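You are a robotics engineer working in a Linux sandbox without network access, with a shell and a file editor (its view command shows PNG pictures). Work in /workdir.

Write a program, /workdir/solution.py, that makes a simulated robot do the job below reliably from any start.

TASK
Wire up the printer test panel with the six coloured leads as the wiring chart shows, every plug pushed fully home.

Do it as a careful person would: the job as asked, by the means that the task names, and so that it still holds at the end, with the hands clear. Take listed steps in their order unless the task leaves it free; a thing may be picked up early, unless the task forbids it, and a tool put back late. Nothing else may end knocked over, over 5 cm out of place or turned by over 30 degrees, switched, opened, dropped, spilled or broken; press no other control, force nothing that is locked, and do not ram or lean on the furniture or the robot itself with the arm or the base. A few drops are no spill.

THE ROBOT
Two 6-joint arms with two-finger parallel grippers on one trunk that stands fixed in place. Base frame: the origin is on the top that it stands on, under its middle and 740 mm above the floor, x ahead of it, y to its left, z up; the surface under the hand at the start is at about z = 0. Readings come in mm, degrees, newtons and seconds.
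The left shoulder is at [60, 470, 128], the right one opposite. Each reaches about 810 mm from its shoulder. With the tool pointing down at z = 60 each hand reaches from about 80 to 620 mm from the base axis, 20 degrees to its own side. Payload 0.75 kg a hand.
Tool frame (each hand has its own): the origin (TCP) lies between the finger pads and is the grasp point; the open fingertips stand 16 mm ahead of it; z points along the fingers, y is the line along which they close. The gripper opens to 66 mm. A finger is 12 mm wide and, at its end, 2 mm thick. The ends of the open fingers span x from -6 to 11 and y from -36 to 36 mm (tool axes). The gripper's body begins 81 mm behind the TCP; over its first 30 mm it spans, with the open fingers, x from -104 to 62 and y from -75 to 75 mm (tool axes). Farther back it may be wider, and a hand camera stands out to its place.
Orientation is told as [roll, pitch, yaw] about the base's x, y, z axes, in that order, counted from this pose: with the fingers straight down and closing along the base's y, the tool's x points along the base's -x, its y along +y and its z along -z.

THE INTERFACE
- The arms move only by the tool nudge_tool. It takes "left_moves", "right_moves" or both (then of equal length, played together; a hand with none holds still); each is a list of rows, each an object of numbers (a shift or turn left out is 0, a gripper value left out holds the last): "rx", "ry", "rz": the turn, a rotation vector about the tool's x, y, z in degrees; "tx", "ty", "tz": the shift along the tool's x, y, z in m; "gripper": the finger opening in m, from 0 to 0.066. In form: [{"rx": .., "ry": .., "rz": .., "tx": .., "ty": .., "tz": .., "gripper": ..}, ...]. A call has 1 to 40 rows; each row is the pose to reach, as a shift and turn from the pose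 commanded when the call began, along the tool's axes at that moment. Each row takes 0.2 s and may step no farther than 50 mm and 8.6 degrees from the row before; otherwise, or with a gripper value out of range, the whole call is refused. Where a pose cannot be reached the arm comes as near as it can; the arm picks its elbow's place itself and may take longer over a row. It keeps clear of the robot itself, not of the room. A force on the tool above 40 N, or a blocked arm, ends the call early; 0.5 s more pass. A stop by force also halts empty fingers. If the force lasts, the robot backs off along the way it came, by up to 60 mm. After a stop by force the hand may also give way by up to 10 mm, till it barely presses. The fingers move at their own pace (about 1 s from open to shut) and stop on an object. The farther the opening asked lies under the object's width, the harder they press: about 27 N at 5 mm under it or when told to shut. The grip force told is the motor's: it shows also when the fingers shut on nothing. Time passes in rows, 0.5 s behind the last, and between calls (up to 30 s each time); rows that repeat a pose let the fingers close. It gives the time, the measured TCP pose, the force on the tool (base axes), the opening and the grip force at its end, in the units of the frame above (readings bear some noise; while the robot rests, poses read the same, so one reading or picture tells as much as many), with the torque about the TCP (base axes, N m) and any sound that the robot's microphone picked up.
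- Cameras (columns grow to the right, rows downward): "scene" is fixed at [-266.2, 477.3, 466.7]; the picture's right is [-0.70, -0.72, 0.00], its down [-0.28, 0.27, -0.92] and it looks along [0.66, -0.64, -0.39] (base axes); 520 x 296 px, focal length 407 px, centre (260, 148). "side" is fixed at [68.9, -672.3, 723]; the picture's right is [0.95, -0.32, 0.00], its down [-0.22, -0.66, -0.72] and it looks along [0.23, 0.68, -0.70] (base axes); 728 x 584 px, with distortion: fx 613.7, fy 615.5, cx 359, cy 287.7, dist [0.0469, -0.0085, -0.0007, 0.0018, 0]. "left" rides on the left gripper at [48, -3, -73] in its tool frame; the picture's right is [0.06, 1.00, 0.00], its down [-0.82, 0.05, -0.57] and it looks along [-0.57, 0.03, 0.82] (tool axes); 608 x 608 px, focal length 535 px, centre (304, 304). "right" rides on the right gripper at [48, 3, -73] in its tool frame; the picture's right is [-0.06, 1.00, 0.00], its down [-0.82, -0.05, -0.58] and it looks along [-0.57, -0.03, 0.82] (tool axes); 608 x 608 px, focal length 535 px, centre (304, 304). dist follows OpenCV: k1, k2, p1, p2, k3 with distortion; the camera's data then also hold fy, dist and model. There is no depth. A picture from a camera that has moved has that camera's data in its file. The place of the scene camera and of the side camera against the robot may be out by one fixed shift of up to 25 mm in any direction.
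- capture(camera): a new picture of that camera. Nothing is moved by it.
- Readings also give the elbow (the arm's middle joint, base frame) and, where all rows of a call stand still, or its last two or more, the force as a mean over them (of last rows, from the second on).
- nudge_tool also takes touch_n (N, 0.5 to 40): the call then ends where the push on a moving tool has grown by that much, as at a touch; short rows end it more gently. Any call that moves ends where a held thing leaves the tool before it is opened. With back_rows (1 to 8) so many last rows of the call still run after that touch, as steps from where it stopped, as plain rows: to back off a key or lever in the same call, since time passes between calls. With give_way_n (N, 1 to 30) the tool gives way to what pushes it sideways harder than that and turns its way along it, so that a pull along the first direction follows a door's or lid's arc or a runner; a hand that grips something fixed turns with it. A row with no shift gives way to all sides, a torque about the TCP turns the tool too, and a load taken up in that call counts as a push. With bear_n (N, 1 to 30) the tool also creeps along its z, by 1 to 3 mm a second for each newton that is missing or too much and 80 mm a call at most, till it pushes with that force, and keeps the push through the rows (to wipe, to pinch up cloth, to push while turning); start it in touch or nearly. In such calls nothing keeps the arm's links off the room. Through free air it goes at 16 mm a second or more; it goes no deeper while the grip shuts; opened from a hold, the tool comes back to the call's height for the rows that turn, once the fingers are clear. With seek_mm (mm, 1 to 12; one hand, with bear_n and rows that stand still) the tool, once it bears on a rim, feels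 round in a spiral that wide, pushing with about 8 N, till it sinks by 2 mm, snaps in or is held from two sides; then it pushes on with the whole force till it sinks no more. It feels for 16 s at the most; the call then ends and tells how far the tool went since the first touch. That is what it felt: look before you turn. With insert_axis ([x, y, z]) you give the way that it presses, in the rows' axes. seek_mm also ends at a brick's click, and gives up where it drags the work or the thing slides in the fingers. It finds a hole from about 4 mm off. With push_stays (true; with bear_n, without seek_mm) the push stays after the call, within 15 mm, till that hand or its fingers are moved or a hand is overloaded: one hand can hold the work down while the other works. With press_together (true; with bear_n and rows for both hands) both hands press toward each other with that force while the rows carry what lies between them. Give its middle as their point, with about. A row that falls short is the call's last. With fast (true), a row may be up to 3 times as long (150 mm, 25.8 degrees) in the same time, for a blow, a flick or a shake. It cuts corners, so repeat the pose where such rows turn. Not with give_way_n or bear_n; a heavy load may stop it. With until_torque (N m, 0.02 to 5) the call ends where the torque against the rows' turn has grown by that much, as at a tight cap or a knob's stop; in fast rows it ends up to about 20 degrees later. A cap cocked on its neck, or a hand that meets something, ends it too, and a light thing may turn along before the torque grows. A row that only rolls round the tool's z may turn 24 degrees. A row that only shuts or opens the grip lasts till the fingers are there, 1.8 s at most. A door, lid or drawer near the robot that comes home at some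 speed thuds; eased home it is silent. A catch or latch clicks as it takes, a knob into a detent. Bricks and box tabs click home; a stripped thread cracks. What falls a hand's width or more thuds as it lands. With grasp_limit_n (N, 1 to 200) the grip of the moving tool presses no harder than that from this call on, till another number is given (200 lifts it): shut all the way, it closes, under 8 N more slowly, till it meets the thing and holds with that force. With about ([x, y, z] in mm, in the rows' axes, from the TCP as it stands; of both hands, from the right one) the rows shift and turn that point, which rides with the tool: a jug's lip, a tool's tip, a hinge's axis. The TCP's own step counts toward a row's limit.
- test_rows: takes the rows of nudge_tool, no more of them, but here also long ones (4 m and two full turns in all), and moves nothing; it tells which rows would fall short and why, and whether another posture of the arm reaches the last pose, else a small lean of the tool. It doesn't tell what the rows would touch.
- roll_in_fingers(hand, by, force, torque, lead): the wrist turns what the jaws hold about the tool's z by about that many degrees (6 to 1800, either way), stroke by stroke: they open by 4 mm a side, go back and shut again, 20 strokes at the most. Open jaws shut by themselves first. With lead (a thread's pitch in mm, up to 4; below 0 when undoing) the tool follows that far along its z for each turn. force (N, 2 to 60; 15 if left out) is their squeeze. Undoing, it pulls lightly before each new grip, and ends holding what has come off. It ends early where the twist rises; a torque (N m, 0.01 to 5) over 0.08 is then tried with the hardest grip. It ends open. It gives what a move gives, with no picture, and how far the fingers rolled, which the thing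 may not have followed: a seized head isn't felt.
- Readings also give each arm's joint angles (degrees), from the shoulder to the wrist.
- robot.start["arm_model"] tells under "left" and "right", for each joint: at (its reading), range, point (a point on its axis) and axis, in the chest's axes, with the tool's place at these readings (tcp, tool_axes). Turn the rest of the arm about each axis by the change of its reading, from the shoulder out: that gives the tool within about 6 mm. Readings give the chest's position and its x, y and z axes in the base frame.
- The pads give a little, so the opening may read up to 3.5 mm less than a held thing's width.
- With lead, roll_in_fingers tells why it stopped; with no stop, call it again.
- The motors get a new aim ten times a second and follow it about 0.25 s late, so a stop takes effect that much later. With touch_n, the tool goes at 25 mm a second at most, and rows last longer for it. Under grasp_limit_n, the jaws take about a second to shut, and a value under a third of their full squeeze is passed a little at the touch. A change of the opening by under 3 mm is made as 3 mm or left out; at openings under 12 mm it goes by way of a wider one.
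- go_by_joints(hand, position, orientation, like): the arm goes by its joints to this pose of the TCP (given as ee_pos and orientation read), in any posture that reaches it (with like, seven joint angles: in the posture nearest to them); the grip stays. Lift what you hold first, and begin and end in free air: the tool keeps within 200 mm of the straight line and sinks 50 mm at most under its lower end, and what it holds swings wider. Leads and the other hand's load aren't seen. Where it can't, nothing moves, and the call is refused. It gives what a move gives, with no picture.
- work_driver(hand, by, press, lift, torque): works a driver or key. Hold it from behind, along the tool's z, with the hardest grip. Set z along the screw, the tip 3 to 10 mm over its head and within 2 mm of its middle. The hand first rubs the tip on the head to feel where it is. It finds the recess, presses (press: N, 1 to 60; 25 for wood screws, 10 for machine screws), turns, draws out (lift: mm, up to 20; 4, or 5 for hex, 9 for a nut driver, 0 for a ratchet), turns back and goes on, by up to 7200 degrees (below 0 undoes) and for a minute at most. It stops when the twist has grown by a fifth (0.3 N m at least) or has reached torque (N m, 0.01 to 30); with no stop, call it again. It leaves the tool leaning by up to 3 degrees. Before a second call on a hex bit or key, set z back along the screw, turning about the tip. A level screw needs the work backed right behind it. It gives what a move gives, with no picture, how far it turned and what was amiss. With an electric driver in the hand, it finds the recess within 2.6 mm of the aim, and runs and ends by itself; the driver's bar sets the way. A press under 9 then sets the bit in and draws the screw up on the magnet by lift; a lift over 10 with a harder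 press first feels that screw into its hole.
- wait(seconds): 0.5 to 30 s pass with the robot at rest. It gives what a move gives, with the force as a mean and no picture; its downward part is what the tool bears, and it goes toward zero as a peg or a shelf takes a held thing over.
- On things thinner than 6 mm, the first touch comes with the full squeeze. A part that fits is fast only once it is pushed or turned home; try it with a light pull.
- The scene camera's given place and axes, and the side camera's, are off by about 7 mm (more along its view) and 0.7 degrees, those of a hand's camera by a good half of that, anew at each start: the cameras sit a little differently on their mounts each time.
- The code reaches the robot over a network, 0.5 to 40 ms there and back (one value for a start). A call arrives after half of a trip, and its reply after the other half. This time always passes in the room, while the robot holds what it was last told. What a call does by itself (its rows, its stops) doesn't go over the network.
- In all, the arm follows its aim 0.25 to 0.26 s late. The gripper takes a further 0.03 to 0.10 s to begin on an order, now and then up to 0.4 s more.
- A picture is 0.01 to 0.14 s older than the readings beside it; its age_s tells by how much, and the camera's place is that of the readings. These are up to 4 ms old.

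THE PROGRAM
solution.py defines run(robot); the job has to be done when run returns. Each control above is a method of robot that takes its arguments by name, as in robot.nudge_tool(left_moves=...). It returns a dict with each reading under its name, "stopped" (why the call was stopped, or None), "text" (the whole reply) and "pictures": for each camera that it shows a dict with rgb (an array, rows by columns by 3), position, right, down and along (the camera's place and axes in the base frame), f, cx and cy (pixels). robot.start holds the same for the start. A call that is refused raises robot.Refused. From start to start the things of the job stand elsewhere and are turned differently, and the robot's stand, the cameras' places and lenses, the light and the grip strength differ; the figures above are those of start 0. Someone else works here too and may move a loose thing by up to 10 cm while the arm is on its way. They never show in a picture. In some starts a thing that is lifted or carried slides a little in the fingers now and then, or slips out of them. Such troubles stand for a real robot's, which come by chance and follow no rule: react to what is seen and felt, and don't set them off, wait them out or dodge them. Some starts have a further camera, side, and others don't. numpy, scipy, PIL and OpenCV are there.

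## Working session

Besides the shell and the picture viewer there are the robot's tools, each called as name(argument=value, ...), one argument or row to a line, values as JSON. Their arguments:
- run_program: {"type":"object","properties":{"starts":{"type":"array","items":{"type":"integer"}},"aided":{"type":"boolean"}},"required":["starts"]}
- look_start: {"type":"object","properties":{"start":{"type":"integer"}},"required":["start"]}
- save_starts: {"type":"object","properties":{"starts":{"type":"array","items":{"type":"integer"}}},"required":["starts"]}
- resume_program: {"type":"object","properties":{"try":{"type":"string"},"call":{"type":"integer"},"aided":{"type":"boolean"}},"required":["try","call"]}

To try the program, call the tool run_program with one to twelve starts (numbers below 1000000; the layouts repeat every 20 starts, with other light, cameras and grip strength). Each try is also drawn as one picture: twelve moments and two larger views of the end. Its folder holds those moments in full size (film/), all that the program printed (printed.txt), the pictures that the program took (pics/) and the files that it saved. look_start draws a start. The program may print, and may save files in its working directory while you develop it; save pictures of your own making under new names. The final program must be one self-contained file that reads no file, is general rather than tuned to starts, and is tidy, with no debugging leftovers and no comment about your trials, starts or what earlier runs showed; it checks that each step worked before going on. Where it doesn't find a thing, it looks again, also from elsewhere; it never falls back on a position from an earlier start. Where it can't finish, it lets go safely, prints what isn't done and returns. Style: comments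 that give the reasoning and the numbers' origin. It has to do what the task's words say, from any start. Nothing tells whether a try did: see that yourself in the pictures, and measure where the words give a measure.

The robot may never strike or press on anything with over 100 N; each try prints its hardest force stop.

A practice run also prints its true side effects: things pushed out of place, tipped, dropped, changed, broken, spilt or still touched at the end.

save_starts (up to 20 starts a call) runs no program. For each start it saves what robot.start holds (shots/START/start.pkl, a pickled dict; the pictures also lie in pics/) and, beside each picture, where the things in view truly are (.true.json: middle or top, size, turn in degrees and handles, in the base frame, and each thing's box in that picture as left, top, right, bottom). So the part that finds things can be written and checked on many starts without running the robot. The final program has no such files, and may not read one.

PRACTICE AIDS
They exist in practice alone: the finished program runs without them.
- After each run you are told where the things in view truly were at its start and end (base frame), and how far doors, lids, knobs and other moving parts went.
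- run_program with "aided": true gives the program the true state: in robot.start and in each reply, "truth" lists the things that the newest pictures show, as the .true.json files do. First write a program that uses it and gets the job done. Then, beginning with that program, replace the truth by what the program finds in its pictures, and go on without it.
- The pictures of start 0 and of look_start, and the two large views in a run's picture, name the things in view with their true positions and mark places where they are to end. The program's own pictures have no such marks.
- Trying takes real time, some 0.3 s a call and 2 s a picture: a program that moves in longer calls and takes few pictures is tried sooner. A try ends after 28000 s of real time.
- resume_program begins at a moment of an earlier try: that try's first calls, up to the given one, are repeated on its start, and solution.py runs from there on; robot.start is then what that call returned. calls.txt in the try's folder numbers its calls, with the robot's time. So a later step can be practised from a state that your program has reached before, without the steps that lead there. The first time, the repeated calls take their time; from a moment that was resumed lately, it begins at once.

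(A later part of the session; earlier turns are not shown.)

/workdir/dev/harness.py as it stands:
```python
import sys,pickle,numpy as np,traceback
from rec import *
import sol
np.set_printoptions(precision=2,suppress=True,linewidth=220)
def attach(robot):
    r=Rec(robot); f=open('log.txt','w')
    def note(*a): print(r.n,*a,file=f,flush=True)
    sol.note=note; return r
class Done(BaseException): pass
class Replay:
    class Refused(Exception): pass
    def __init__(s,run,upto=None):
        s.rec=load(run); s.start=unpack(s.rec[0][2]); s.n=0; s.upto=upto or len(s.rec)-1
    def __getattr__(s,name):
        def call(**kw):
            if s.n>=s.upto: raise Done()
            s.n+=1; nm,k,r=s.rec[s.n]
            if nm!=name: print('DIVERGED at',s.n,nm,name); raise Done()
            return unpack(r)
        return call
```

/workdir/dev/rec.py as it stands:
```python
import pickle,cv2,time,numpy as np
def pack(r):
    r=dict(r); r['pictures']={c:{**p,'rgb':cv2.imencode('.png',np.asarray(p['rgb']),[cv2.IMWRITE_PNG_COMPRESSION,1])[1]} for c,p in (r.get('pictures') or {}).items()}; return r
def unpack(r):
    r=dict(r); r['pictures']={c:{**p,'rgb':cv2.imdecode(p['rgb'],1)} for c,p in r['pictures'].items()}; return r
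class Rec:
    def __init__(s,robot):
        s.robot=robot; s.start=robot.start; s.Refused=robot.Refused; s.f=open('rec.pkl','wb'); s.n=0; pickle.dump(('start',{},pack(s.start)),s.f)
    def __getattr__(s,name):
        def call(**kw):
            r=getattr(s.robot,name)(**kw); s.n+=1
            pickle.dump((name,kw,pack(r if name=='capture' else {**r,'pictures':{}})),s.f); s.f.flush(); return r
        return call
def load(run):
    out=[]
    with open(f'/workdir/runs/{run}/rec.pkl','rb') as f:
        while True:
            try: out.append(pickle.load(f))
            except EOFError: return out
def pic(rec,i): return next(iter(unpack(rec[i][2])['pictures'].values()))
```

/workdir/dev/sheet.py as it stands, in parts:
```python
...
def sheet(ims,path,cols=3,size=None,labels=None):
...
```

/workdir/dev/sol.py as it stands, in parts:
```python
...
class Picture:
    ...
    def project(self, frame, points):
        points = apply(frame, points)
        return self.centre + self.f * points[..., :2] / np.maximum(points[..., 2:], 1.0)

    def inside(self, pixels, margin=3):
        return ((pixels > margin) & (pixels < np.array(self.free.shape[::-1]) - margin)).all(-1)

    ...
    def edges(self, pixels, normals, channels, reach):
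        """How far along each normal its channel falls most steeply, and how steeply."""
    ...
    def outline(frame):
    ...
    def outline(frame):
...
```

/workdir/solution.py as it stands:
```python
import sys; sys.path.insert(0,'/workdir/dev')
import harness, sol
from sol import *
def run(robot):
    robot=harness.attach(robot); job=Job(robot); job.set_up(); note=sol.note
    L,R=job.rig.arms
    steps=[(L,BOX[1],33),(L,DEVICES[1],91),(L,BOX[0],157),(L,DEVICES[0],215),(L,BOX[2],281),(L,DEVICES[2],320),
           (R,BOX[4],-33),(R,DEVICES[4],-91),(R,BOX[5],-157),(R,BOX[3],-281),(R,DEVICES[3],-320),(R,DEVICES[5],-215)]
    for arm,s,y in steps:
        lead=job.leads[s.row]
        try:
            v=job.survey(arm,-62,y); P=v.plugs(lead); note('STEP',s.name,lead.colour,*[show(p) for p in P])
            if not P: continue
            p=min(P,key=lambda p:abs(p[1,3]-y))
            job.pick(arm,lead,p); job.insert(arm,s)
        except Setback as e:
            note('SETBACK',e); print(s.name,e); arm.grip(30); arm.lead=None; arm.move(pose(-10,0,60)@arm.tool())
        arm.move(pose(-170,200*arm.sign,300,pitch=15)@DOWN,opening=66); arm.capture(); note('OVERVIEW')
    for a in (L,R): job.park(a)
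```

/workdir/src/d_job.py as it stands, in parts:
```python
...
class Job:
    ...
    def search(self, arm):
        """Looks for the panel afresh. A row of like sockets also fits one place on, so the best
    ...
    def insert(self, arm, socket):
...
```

run_program(
  starts=[11],
)

```text
start 11: the program ran to its end; ended at 373 s after 390 calls; force stops 0; side effects: none; picture: runs/006_start11/film.png
truly, at the start (base frame, mm): red lead middle [230.0, 212.0, 15.0]; red lead plug middle [316.0, 237.0, 17.0], turned -92.0 degrees; red lead plug middle [314.0, 179.0, 17.0], turned -92.0 degrees; green lead middle [227.0, 87.0, 15.0]; green lead plug middle [312.0, 114.0, 17.0], turned -92.0 degrees; green lead plug middle [311.0, 56.0, 17.0], turned -92.0 degrees; blue lead middle [234.0, 335.0, 15.0]; blue lead plug middle [320.0, 361.0, 17.0], turned -92.0 degrees; blue lead plug middle [318.0, 303.0, 17.0], turned -92.0 degrees; yellow lead middle [216.0, -285.0, 15.0]; yellow lead plug middle [302.0, -258.0, 17.0], turned -92.0 degrees; yellow lead plug middle [300.0, -316.0, 17.0], turned -92.0 degrees; white lead middle [223.0, -37.0, 15.0]; white lead plug middle [309.0, -10.0, 17.0], turned -92.0 degrees; white lead plug middle [307.0, -68.0, 17.0], turned -92.0 degrees; orange lead middle [220.0, -161.0, 15.0]
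truly, at the end (base frame, mm): red lead middle [333.0, 53.0, 29.0]; red lead plug middle [343.0, 126.0, 26.0], turned -38.0 degrees; red lead plug middle [365.0, 106.0, 32.0], turned -90.0 degrees; green lead middle [297.0, 174.0, 21.0]; green lead plug middle [369.0, 275.0, 32.0], turned -87.0 degrees; green lead plug middle [364.0, 72.0, 32.0], turned -93.0 degrees; blue lead middle [245.0, 109.0, 17.0]; blue lead plug middle [271.0, 232.0, 17.0], turned -27.0 degrees; blue lead plug middle [344.0, 34.0, 28.0], turned -107.0 degrees; yellow lead middle [260.0, -70.0, 18.0]; yellow lead plug middle [362.0, 4.0, 32.0], turned -91.0 degrees; yellow lead plug middle [268.0, -206.0, 17.0], turned -165.0 degrees; white lead middle [289.0, -129.0, 24.0]; white lead plug middle [361.0, -30.0, 32.0], turned -91.0 degrees; white lead plug middle [355.0, -234.0, 32.0], turned -93.0 degrees; orange lead middle [304.0, -187.0, 28.0]
Chart: X red, Y green, Z blue, E yellow, FAN white, STOP orange
control box Z the plug does not enter control box Z
```

```bash
cd /workdir/runs/006_start11; grep -v sight log.txt | cut -c1-170 | head -150
```

```text
3   mount 66 0.98 [ 46.7  -0.7 -71.1 -34.9   0.4  86.5]
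5   mount 45 0.93 [ 46.7  -0.7 -71.1 -35.    0.4  86.5]
7   mount 24 0.98 [ 46.5  -0.9 -70.7 -34.9   0.5  86.4]
10   mount 66 0.97 [ 47.1   4.5 -71.2 -34.8  -0.1  93.7]
12   mount 45 0.97 [ 47.1   4.6 -71.2 -34.8  -0.1  93.8]
14   mount 24 0.93 [ 46.9   4.6 -70.7 -34.8  -0.1  93.8]
16   search left [12, -8, -10, -14, -21, -26, -83, -126, 222, 17, -24, -24, -56, -60, -61, -133] 1.0
16   surprise 1.0
16 [368.   19.1  12.   -0.   -0.    0.2] [ 0.02  0.05 -0.02  2.29  0.78  0.02]
18   search left [77, 46, -56, -77, -94, -95, -119, -141, 277, 78, 77, 54, 48, -3, -109, -118] 1.0
18   surprise 0.9
18 [360.5  16.2  12.   -0.   -0.   -2.1] [ 0.01  0.15 -0.1   1.9   1.19 -2.12]
20   search left [316, 219, 215, 135, 116, 74, 42, -19, 316, 219, 215, 141, 115, 85, 42, -20] 1.0
20   surprise 0.7
20 [361.8  15.5  12.   -0.   -0.   -2.2] [-0.08  0.34 -0.29  1.8   1.16 -2.33]
23   search right [240, 150, 150, 113, 34, 28, -2, -35, 240, 150, 112, 71, -24, -37, -42, -177] 0.98
23   surprise 0.9
23 [363.8  16.8  12.    0.   -0.   -2. ] [ 0.61 -0.14  0.09 -1.95  1.48 -1.12]
25   search right [294, 67, 64, 50, 12, -33, -58, -124, 294, 68, 64, 54, -13, -30, -31, -48] 1.0
25   surprise 0.6
25 [365.2  17.8  11.9   0.   -0.   -1.8] [ 0.49  0.2  -0.18 -2.1   1.44 -1.4 ]
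27   search right [314, 223, 209, 145, 134, 73, 49, -11, 314, 223, 209, 143, 134, 73, 41, -3] 1.0
27   surprise 0.5
27 [365.6  18.5  11.9   0.   -0.   -1.8] [ 0.51  0.33 -0.31 -2.15  1.44 -1.39]
32 STEP control box Y green [-62.1  91.    4.8   1.7  -1.1   0.2] [-62.2  33.    4.9   0.4  -1.4  -0.1]
34   close 35 [-61.7  32.6   4.3   0.1  -0.2   0.1] 117 1.0 tool [ 1.3  2.7 35.5  0.3  0.1  0.2]
36   close 9 [-61.8  32.8   4.7   0.1   1.2   0.2] 123 1.0 tool [1.3 0.9 8.4 0.2 0.1 0.1]
37   down [ 1.3  0.5  0.5 -0.  -0.4 -0.2]
38   grip 14.8
40   held [-1.2  0.1 -0.4  0.2  1.6  0.1] 120 0.98 14.8
42   held [-1.2  0.1 -0.5  0.3  1.6  0.1] 118 0.96 14.8
42 TIP [-24.3   0.2  13.3  -0.1   0.2  -0.7] F [ 0.3 -0.3  0. ]
44   held [-1.2  0.1 -0.5  0.4  1.7  0.2] 120 0.98 14.8
44 TIP [-13.   -2.2   1.4   0.1  -0.4  -0.1] F [-1.1  3.6  0.4]
46   held [-1.2  0.1 -0.5  0.3  1.5  0.2] 121 0.98 14.8
46 TIP [-4.5 -0.   0.3  0.1 -0.4 -0.1] F [-2.6  2.7  0.3]
48   held [-1.2  0.  -0.7  0.3  2.4  0.2] 102 0.98 14.8
48 TIP [ 0.9 -1.2 -0.6 -0.2  2.3  0.3] F [-3.4  3.5  1. ]
50   held [-1.3  0.1 -0.7  0.3  2.5  0.1] 99 0.95 14.8
50 TIP [ 1.7 -1.2 -0.5 -0.4  0.4 -0. ] F [-2.7 -4.  -0.6]
52   held [-1.4  0.1 -0.7  0.3  2.5  0.1] 100 0.96 14.8
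52 TIP [ 2.4 -0.8 -0.6  0.2  0.5 -0.6] F [-13.2   3.5   0.9]
54   held [-1.5  0.2 -0.7  0.4  2.5  0.4] 97 0.93 14.8
54 TIP [ 5.5  0.1 -0.5 -0.3  0.2  0.4] F [-11.6   1.   -0.3]
56   held [-1.6  0.2 -0.7  0.5  2.7  0.5] 99 0.94 14.8
56 TIP [ 7.9  0.3 -0.5  0.2  0.4  0.3] F [-20.9  -0.2   2.1]
60 SEATED control box Y [ 7.3  0.2 -0.4 -0.1  0.7 -0. ] 90 1.0
62 OVERVIEW
64 STEP device Y green [-0.3 48.6  5.4  4.5 -0.4  1.5] [-48.1 101.5   4.9   0.1  -1.2   4.1]
66   close 35 [-47.7 101.5   4.3   0.    0.3   4.2] 118 1.0 tool [ 0.2  1.3 35.1  0.5  0.   0.1]
68   close 9 [-47.8 101.6   4.5   0.1   1.6   4.3] 121 1.0 tool [ 0.3 -0.3  8.6  0.4 -0.1 -0.1]
69   down [ 0.9 -0.4  0.8 -0.3  0.   0.3]
70   grip 14.8
72   held [-0.1  0.2  0.   0.4  1.3 -0.1] 120 1.0 14.8
74   held [-0.1  0.2  0.1  0.6  1.3 -0. ] 119 0.99 14.8
74 TIP [-24.5  -0.8  13.8  -0.7  -0.6   0.1] F [ 0.3 -0.5  0.9]
76   held [-0.1  0.3  0.1  0.7  1.5  0.1] 120 1.0 14.8
76 TIP [-13.1  -1.2   0.3   0.2  -0.1  -0.6] F [-1.3  1.4  0.6]
78   held [-0.2  0.3  0.2  0.6  1.4  0.1] 119 0.99 14.8
78 TIP [ 1.6 -0.7 -4.   0.   1.6  0.4] F [-1.5  1.  -0.7]
80   held [-0.1  0.3  0.1  0.4  0.7  0. ] 103 0.99 14.8
80 TIP [-1.5  1.5  1.2  0.3 -1.9 -0.7] F [ 2.3 -2.3 -0.3]
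82   held [-0.   0.3 -0.   0.5  0.5  0.1] 105 1.0 14.8
82 TIP [ 1.5  0.6  0.2 -0.5  0.2  1. ] F [-7.1  2.4  0.9]
84   held [-0.2  0.3 -0.3  0.5  4.7  0.2] 101 1.0 14.8
84 TIP [ 4.3  0.5 -2.6 -0.1  4.5  0.3] F [-10.9   2.8   3.3]
86   held [-0.2  0.2 -0.3  0.4  5.   0.2] 99 1.0 14.8
86 TIP [ 5.5  0.2 -0.2 -0.2  1.1  0.4] F [-6.4 -3.9 -7. ]
88   held [-0.3  0.2 -0.3  0.3  5.2  0. ] 98 0.98 14.8
88 TIP [ 7.9  0.2 -2.4 -0.4  0.5  0.1] F [-9.  -3.   0.8]
92 SEATED device Y [ 7.8  0.2 -0.6 -0.2  1.   0.2] 87 1.0
94 OVERVIEW
96 STEP control box X red [-62.2 215.    5.    0.5  -1.6  -0.1] [-62.2 157.    5.1   0.1  -0.2  -0.1]
98   close 35 [-62.1 157.    4.3   0.2   0.7  -0.1] 118 1.0 tool [ 0.4  1.  35.9  0.2  0.1  0.3]
100   close 9 [-61.9 157.1   4.4  -0.    1.8  -0.1] 121 1.0 tool [ 0.3  0.1  8.5  0.  -0.3  0.3]
101   down [ 0.6  0.8 -0.5  0.2 -0.1  0.1]
102   grip 14.8
104   held [-0.5  0.1  0.3 -0.2  1.6  0.1] 120 1.0 14.8
106   held [-0.5  0.1  0.3 -0.2  1.4  0.2] 119 0.99 14.8
106 TIP [-26.    4.3   9.6   0.3  -0.4  -0.2] F [-1.1  2.4  0. ]
108   held [-0.5  0.1  0.3 -0.1  1.5  0. ] 119 0.99 14.8
108 TIP [-11.7  -3.5   3.4  -0.2   0.1  -0.4] F [-1.4  1.9 -0.8]
110   held [-0.6  0.1  0.4 -0.1  1.6  0.1] 119 0.99 14.8
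110 TIP [-3.5 -2.8  3.3 -0.4 -0.2  0. ] F [-1.6  2.1  0.5]
112   held [-0.5  0.1 -0.   0.2  4.7  0.4] 100 0.99 14.8
112 TIP [ 1.5 -1.2 -0.5  0.1  2.9  0.4] F [-4.1  3.9  1.5]
114   held [-0.5  0.1  0.   0.3  4.8  0.5] 100 0.99 14.8
114 TIP [ 2.7 -0.5 -0.5  0.4  0.7  0.4] F [-11.6   2.9   6.9]
116   held [-0.6  0.1  0.1  0.2  4.6  0.4] 98 0.97 14.8
116 TIP [ 6.   0.3 -0.2 -0.3  0.3  0.7] F [-9.6 -4.5 -3. ]
118   held [-0.7  0.1  0.1 -0.   4.7  0.4] 100 0.98 14.8
118 TIP [ 7.2  0.4 -0.  -0.4  0.5  0.1] F [-15.1  -5.   -3.6]
122 SEATED control box X [ 7.4  0.1 -0.3 -0.3  1.1 -0.1] 87 1.0
124 OVERVIEW
126 STEP device X red [-56.5 213.6   5.    1.1  -0.7  30.9]
128   close 35 [-56.5 213.4   4.6   0.1   0.9  30.4] 118 1.0 tool [ 0.5  2.1 34.1  0.7  0.1  0.8]
130   close 9 [-56.6 213.6   4.3   0.1   1.6  30.3] 118 1.0 tool [ 0.1 -1.8 10.9 -0.1 -0.   0.2]
131   down [ 0.8 -1.4  1.5 -0.2 -0.2 -0. ]
132   grip 14.8
134   held [-0.  -0.1 -0.6  0.3  1.9  0.5] 106 0.88 14.8
136   held [ 0.1 -0.1 -0.7  0.5  1.7  0.6] 113 0.94 14.8
136 TIP [-26.6  -0.9  13.4  -0.4  -0.8   0.5] F [ 0.3 -1.1  1.9]
138   held [ 0.1 -0.  -0.7  0.5  1.8  0.8] 111 0.93 14.8
138 TIP [-12.9   0.5   0.1  -0.   -0.   -0.4] F [-3.   0.5  0.4]
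140   held [ 0.1 -0.1 -0.7  0.5  1.6  0.8] 112 0.93 14.8
140 TIP [ 1.5  0.1 -5.1 -0.3  1.7  0.1] F [-2.9  0.1 -0.2]
142   held [ 0.2  0.1 -0.8  0.5  1.1  0.7] 95 0.93 14.8
142 TIP [-1.8 -1.9  3.  -0.1 -1.5 -0. ] F [ 2.7 -1.6 -0.2]
144   held [ 0.2  0.1 -1.1  0.5  5.5  0.8] 94 0.95 14.8
144 TIP [ 7.2  0.8 -4.7  0.   5.5  0.4] F [-6.7  0.6  0.3]
146   held [ 0.   0.1 -1.6  0.2  8.5  0.2] 91 0.93 14.8
146 TIP [ 7.6 -0.1 -3.9 -0.2  2.3  0.2] F [ 3.  -1.7 -7.3]
148   held [-0.1  0.1 -1.8 -0.1 10.2  0. ] 89 0.92 14.8
148 TIP [ 2.7  0.6 -2.1 -0.2  2.4  0.1] F [ 0.3 -4.7 -7.2]
150   held [-0.1  0.1 -2.  -0.  11.1  0.1] 86 0.91 14.8
150 TIP [12.5 -0.5 -3.9  0.2  1.   0.5] F [-6.8 -1.7 -3.1]
154 SEATED device X [ 7.   0.3 -0.6  0.3  1.8  1.4] 87 1.0
156 OVERVIEW
158 STEP control box Z blue [-62.1 339.3   5.   -0.1  -0.9  -0.3] [-62.4 281.1   5.2   0.3  -1.   -0.5]
160   close 35 [-60.5 280.7   3.5  -0.    0.7  -0.3] 101 0.89 tool [-2.8  1.7 35.5  0.2  0.4  0.3]
162   close 9 [-60.7 280.9   3.7   0.3   1.6  -0.3] 104 0.85 tool [ 1.6  0.2  9.1 -0.2 -0.1  0.1]
163   down [ 3.4 -1.8  3.9 -0.5 -0.7 -0.1]
164   grip 15.1
166   held [-3.1 -0.3 -3.4 -2.7  7.7 -2.3] 78 0.65 15.1
168   held [-3.1  0.2 -3.9 -0.2  5.8  1.4] 86 0.72 15.1
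168 TIP [-26.1   8.3   5.7   3.4  -1.8   3.7] F [-1.4  3.2  0.5]
170   held [-3.3  0.3 -3.8  0.6  5.6  1.5] 78 0.65 15.1
170 TIP [-11.1  -2.4   2.2   0.1  -0.    0.3] F [ 0.6 -2.7 -0.7]
172   held [-3.3  0.4 -4.   0.3  6.8  1.1] 79 0.66 15.3
172 TIP [-4.8  0.1 -0.4 -0.1  1.1 -0.8] F [-1.2  2.2  0.6]
174   held [-3.5  0.4 -4.1  0.6  8.6  1.1] 71 0.7 15.3
174 TIP [ 0.4 -1.4  1.1  0.1  2.   0.1] F [-5.5  7.   1.3]
176   held [-3.5  0.4 -4.1  0.   9.1  0.7] 75 0.75 15.3
176 TIP [ 0.5 -1.4  0.1 -0.4  0.9 -0.4] F [-9.3  3.5  5.2]
178   held [-3.4  0.3 -4.1  1.2  6.9  1.4] 82 0.68 15.1
178 TIP [-7.9 -1.2  2.1  1.2 -2.8  0.5] F [ 2.2 -2.4 -1.6]
180   held [-3.4  0.3 -4.   1.4  6.   1.6] 74 0.62 15.1
180 TIP [-4.1  0.1 -0.1  0.2 -1.1  0. ] F [ 0.8 -2.1 -0.8]
182   held [-3.7  0.  -5.5  0.  19.3 -0.4] 77 0.82 15.1
182 TIP [-0.3 -2.9 -4.3 -1.6 13.4 -2.4] F [-3.5  4.2  0.1]
184   held [-3.9  0.1 -5.4 -0.3 18.9 -1.1] 75 0.81 15.1
184 TIP [ 0.8 -1.6 -0.4 -0.3  0.4 -0.9] F [-6.1  0.9  1.1]
186   held [-4.   0.1 -5.3 -0.3 18.8 -1.3] 78 0.83 15.1
186 TIP [-9.2 -0.7  1.2 -0.1 -0.2 -0.6] F [ 2.  -3.4 -0.9]
188   held [-4.1  0.1 -5.3 -0.5 18.9 -1.3] 77 0.82 15.1
188 TIP [-3.7  0.   1.  -0.4  0.4  0.4] F [-1.   4.6  0.1]
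190   held [-4.1  0.1 -5.4 -0.2 19.  -1.2] 76 0.82 15.1
190 TIP [ 0.3 -3.3  1.  -0.2  0.3 -0.1] F [-4.5  3.6  1.3]
192   held [-4.1  0.2 -5.3 -0.6 18.9 -1.3] 78 0.83 15.1
192 TIP [ 0.4 -3.1 -0.8 -0.7  0.3 -0.5] F [-6.9  0.   2.6]
```

```bash
cd /workdir/dev; cat > pics.py <<'E'
import sys,re; sys.path.insert(0,'/workdir/dev')
from rec import *; from sheet import *
run=sys.argv[1]; r=load(run); what=sys.argv[2]; cols=int(sys.argv[3]) if len(sys.argv)>3 else 4; size=int(sys.argv[4]) if len(sys.argv)>4 else 400
caps=[i for i,x in enumerate(r) if x[0]=='capture']
if re.fullmatch(r'\d+-\d+',what): a,b=map(int,what.split('-')); ids=[i for i in caps if a<=i<=b]
elif re.fullmatch(r'[\d,]+',what): ids=[max(c for c in caps if c<=int(x)) for x in what.split(',')]
else: ids=sorted({max(c for c in caps if c<=int(l.split()[0])) for l in open(f'/workdir/runs/{run}/log.txt') if re.search(what,l)})
print(ids); sheet([pic(r,i)['rgb'][::-1,::-1] for i in ids],'/workdir/tmp/a.png',cols,size,ids)
E
python3 pics.py 006_start11 OVERVIEW 4 450
```

```text
[62, 94, 124, 156, 206, 241, 291, 323, 355, 389]
```

View /workdir/tmp/a.png

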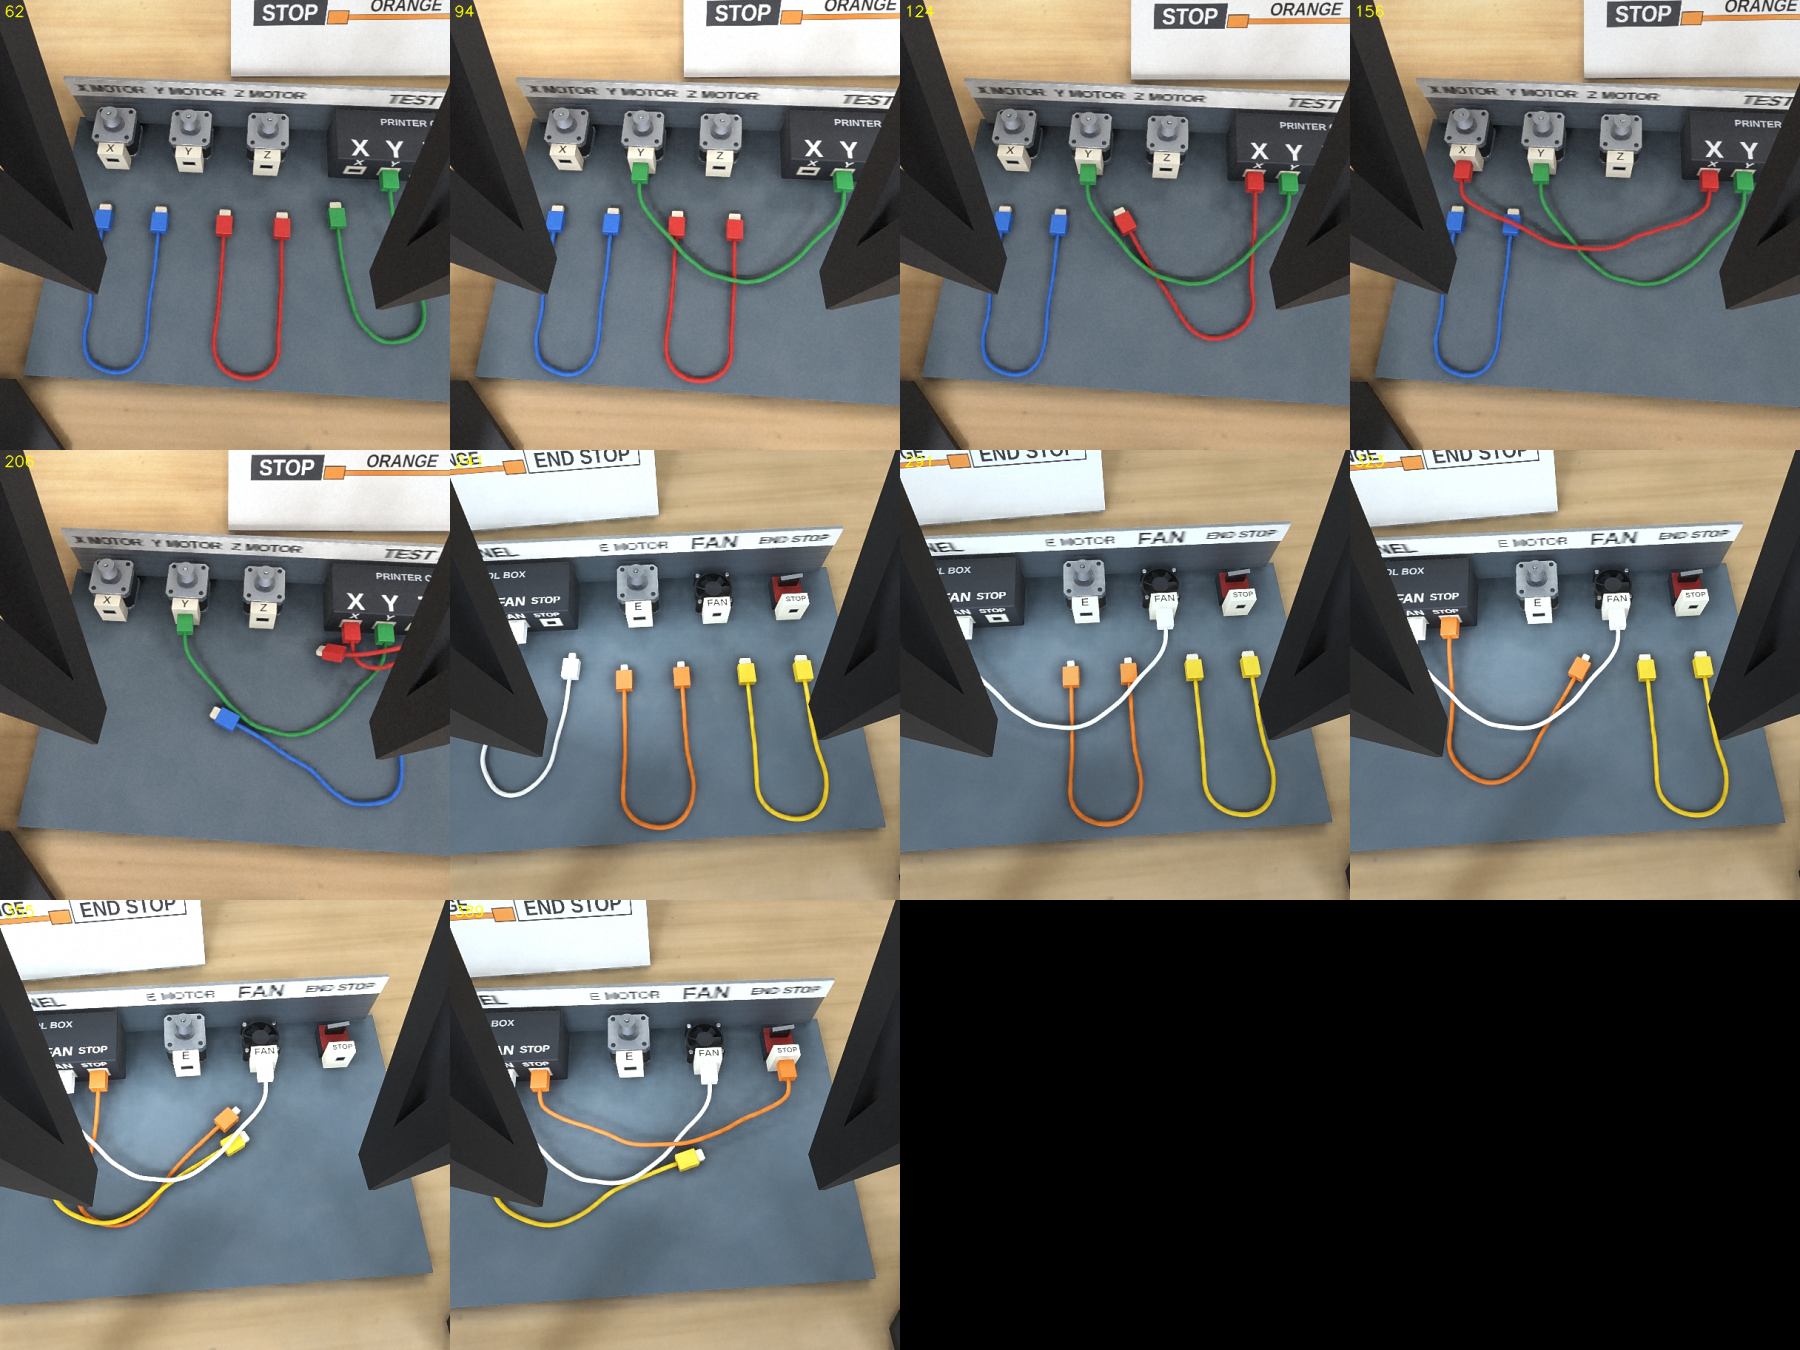

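```bash
cd /workdir/dev; cat >> harness.py <<'E'

DRAWN={}
def spy(robot):
    """Records every outline fit, by call number, for drawing."""
    real=sol.fit_outline
    def fit(picture,outline,prior,cov,reach):
        f=real(picture,outline,prior,cov,reach); P,N,W=outline(f.pose); uv=picture.project(f.pose,P); k=picture.inside(uv) if len(P) else np.zeros(0,bool)
        good=np.zeros(len(P),bool)
        if k.any(): off,g=picture.edges(uv[k],N[k],W[k],2.5); good[k]=(abs(off)<1.2)&(g>3)
        DRAWN.setdefault(robot.n,[picture,[]])[1].append((uv,good)); return f
    sol.fit_outline=fit
def drawn(n,crop=None,z=2):
    picture,fits=DRAWN[n]; im=picture.rgb.clip(0,255).astype(np.uint8); im=cv2.resize(im,None,fx=z,fy=z,interpolation=cv2.INTER_CUBIC)
    for uv,good in fits:
        for q,g in zip(uv,good):
            if abs(q).max()<2000: cv2.circle(im,(int((q[0]*z+(z-1)/2)*16),int((q[1]*z+(z-1)/2)*16)),22,(0,255,0) if g else (255,0,255),-1,cv2.LINE_AA,4)
    im=im[::-1,::-1]
    return im if crop is None else im[crop[1]*z:crop[3]*z,crop[0]*z:crop[2]*z]
E
cat > replay.py <<'E'
# replay.py run calls [crop] : reruns solution.py on a recording and draws the fits at these calls
import sys,os,importlib.util; sys.path.insert(0,'/workdir/dev')
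import harness,sol; from harness import *; from sheet import sheet
run=sys.argv[1]; ids=[int(x) for x in sys.argv[2].split(',')]; crop=tuple(map(int,sys.argv[3].split(','))) if len(sys.argv)>3 and sys.argv[3]!='-' else None
rp=Replay(run,max(ids)+1); spy(rp)
def attach(r):
    sol.note=lambda *a: print(rp.n,*a) if min(ids)<=rp.n<=max(ids) else None
    return r
harness.attach=attach
spec=importlib.util.spec_from_file_location('s',f'/workdir/runs/{run}/solution.py'); m=importlib.util.module_from_spec(spec); spec.loader.exec_module(m)
try: m.run(rp)
except Done: pass
ids=[i for i in ids if i in DRAWN]; ims=[drawn(i,crop) for i in ids]
cols=int(sys.argv[4]) if len(sys.argv)>4 else min(4,len(ids)); w=min(ims[0].shape[1],1800//cols)
sheet(ims,'/workdir/tmp/a.png',cols,(w,w*ims[0].shape[0]//ims[0].shape[1]),ids)
E
python3 replay.py 006_start11 74,76,78,80,82,84,88,92 190,160,420,480 | grep -v held
```

```text
Chart: X red, Y green, Z blue, E yellow, FAN white, STOP orange
74   sight left 152 0.99 jump 0.7
74 TIP [-24.5  -0.8  13.8  -0.7  -0.6   0.1] F [ 0.3 -0.5  0.9]
76   sight left 124 0.94 jump 0.6
76 TIP [-13.1  -1.2   0.3   0.2  -0.1  -0.6] F [-1.3  1.4  0.6]
78   sight left 68 1.0 jump 6.8
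78 TIP [ 1.6 -0.7 -4.   0.   1.6  0.4] F [-1.5  1.  -0.7]
80   sight left 71 0.89 jump 2.8
80 TIP [-1.5  1.5  1.2  0.3 -1.9 -0.7] F [ 2.3 -2.3 -0.3]
82   sight left 36 1.0 jump 1.8
82 TIP [ 1.5  0.6  0.2 -0.5  0.2  1. ] F [-7.1  2.4  0.9]
84   sight left 36 1.0 jump 1.5
84 TIP [ 4.3  0.5 -2.6 -0.1  4.5  0.3] F [-10.9   2.8   3.3]
86   sight left 46 0.98 jump 1.3
86 TIP [ 5.5  0.2 -0.2 -0.2  1.1  0.4] F [-6.4 -3.9 -7. ]
88   sight left 43 0.88 jump 1.3
88 TIP [ 7.9  0.2 -2.4 -0.4  0.5  0.1] F [-9.  -3.   0.8]
92   sight left 283 0.97 jump 1.3
92 SEATED device Y [ 7.8  0.2 -0.6 -0.2  1.   0.2] 87 1.0
```

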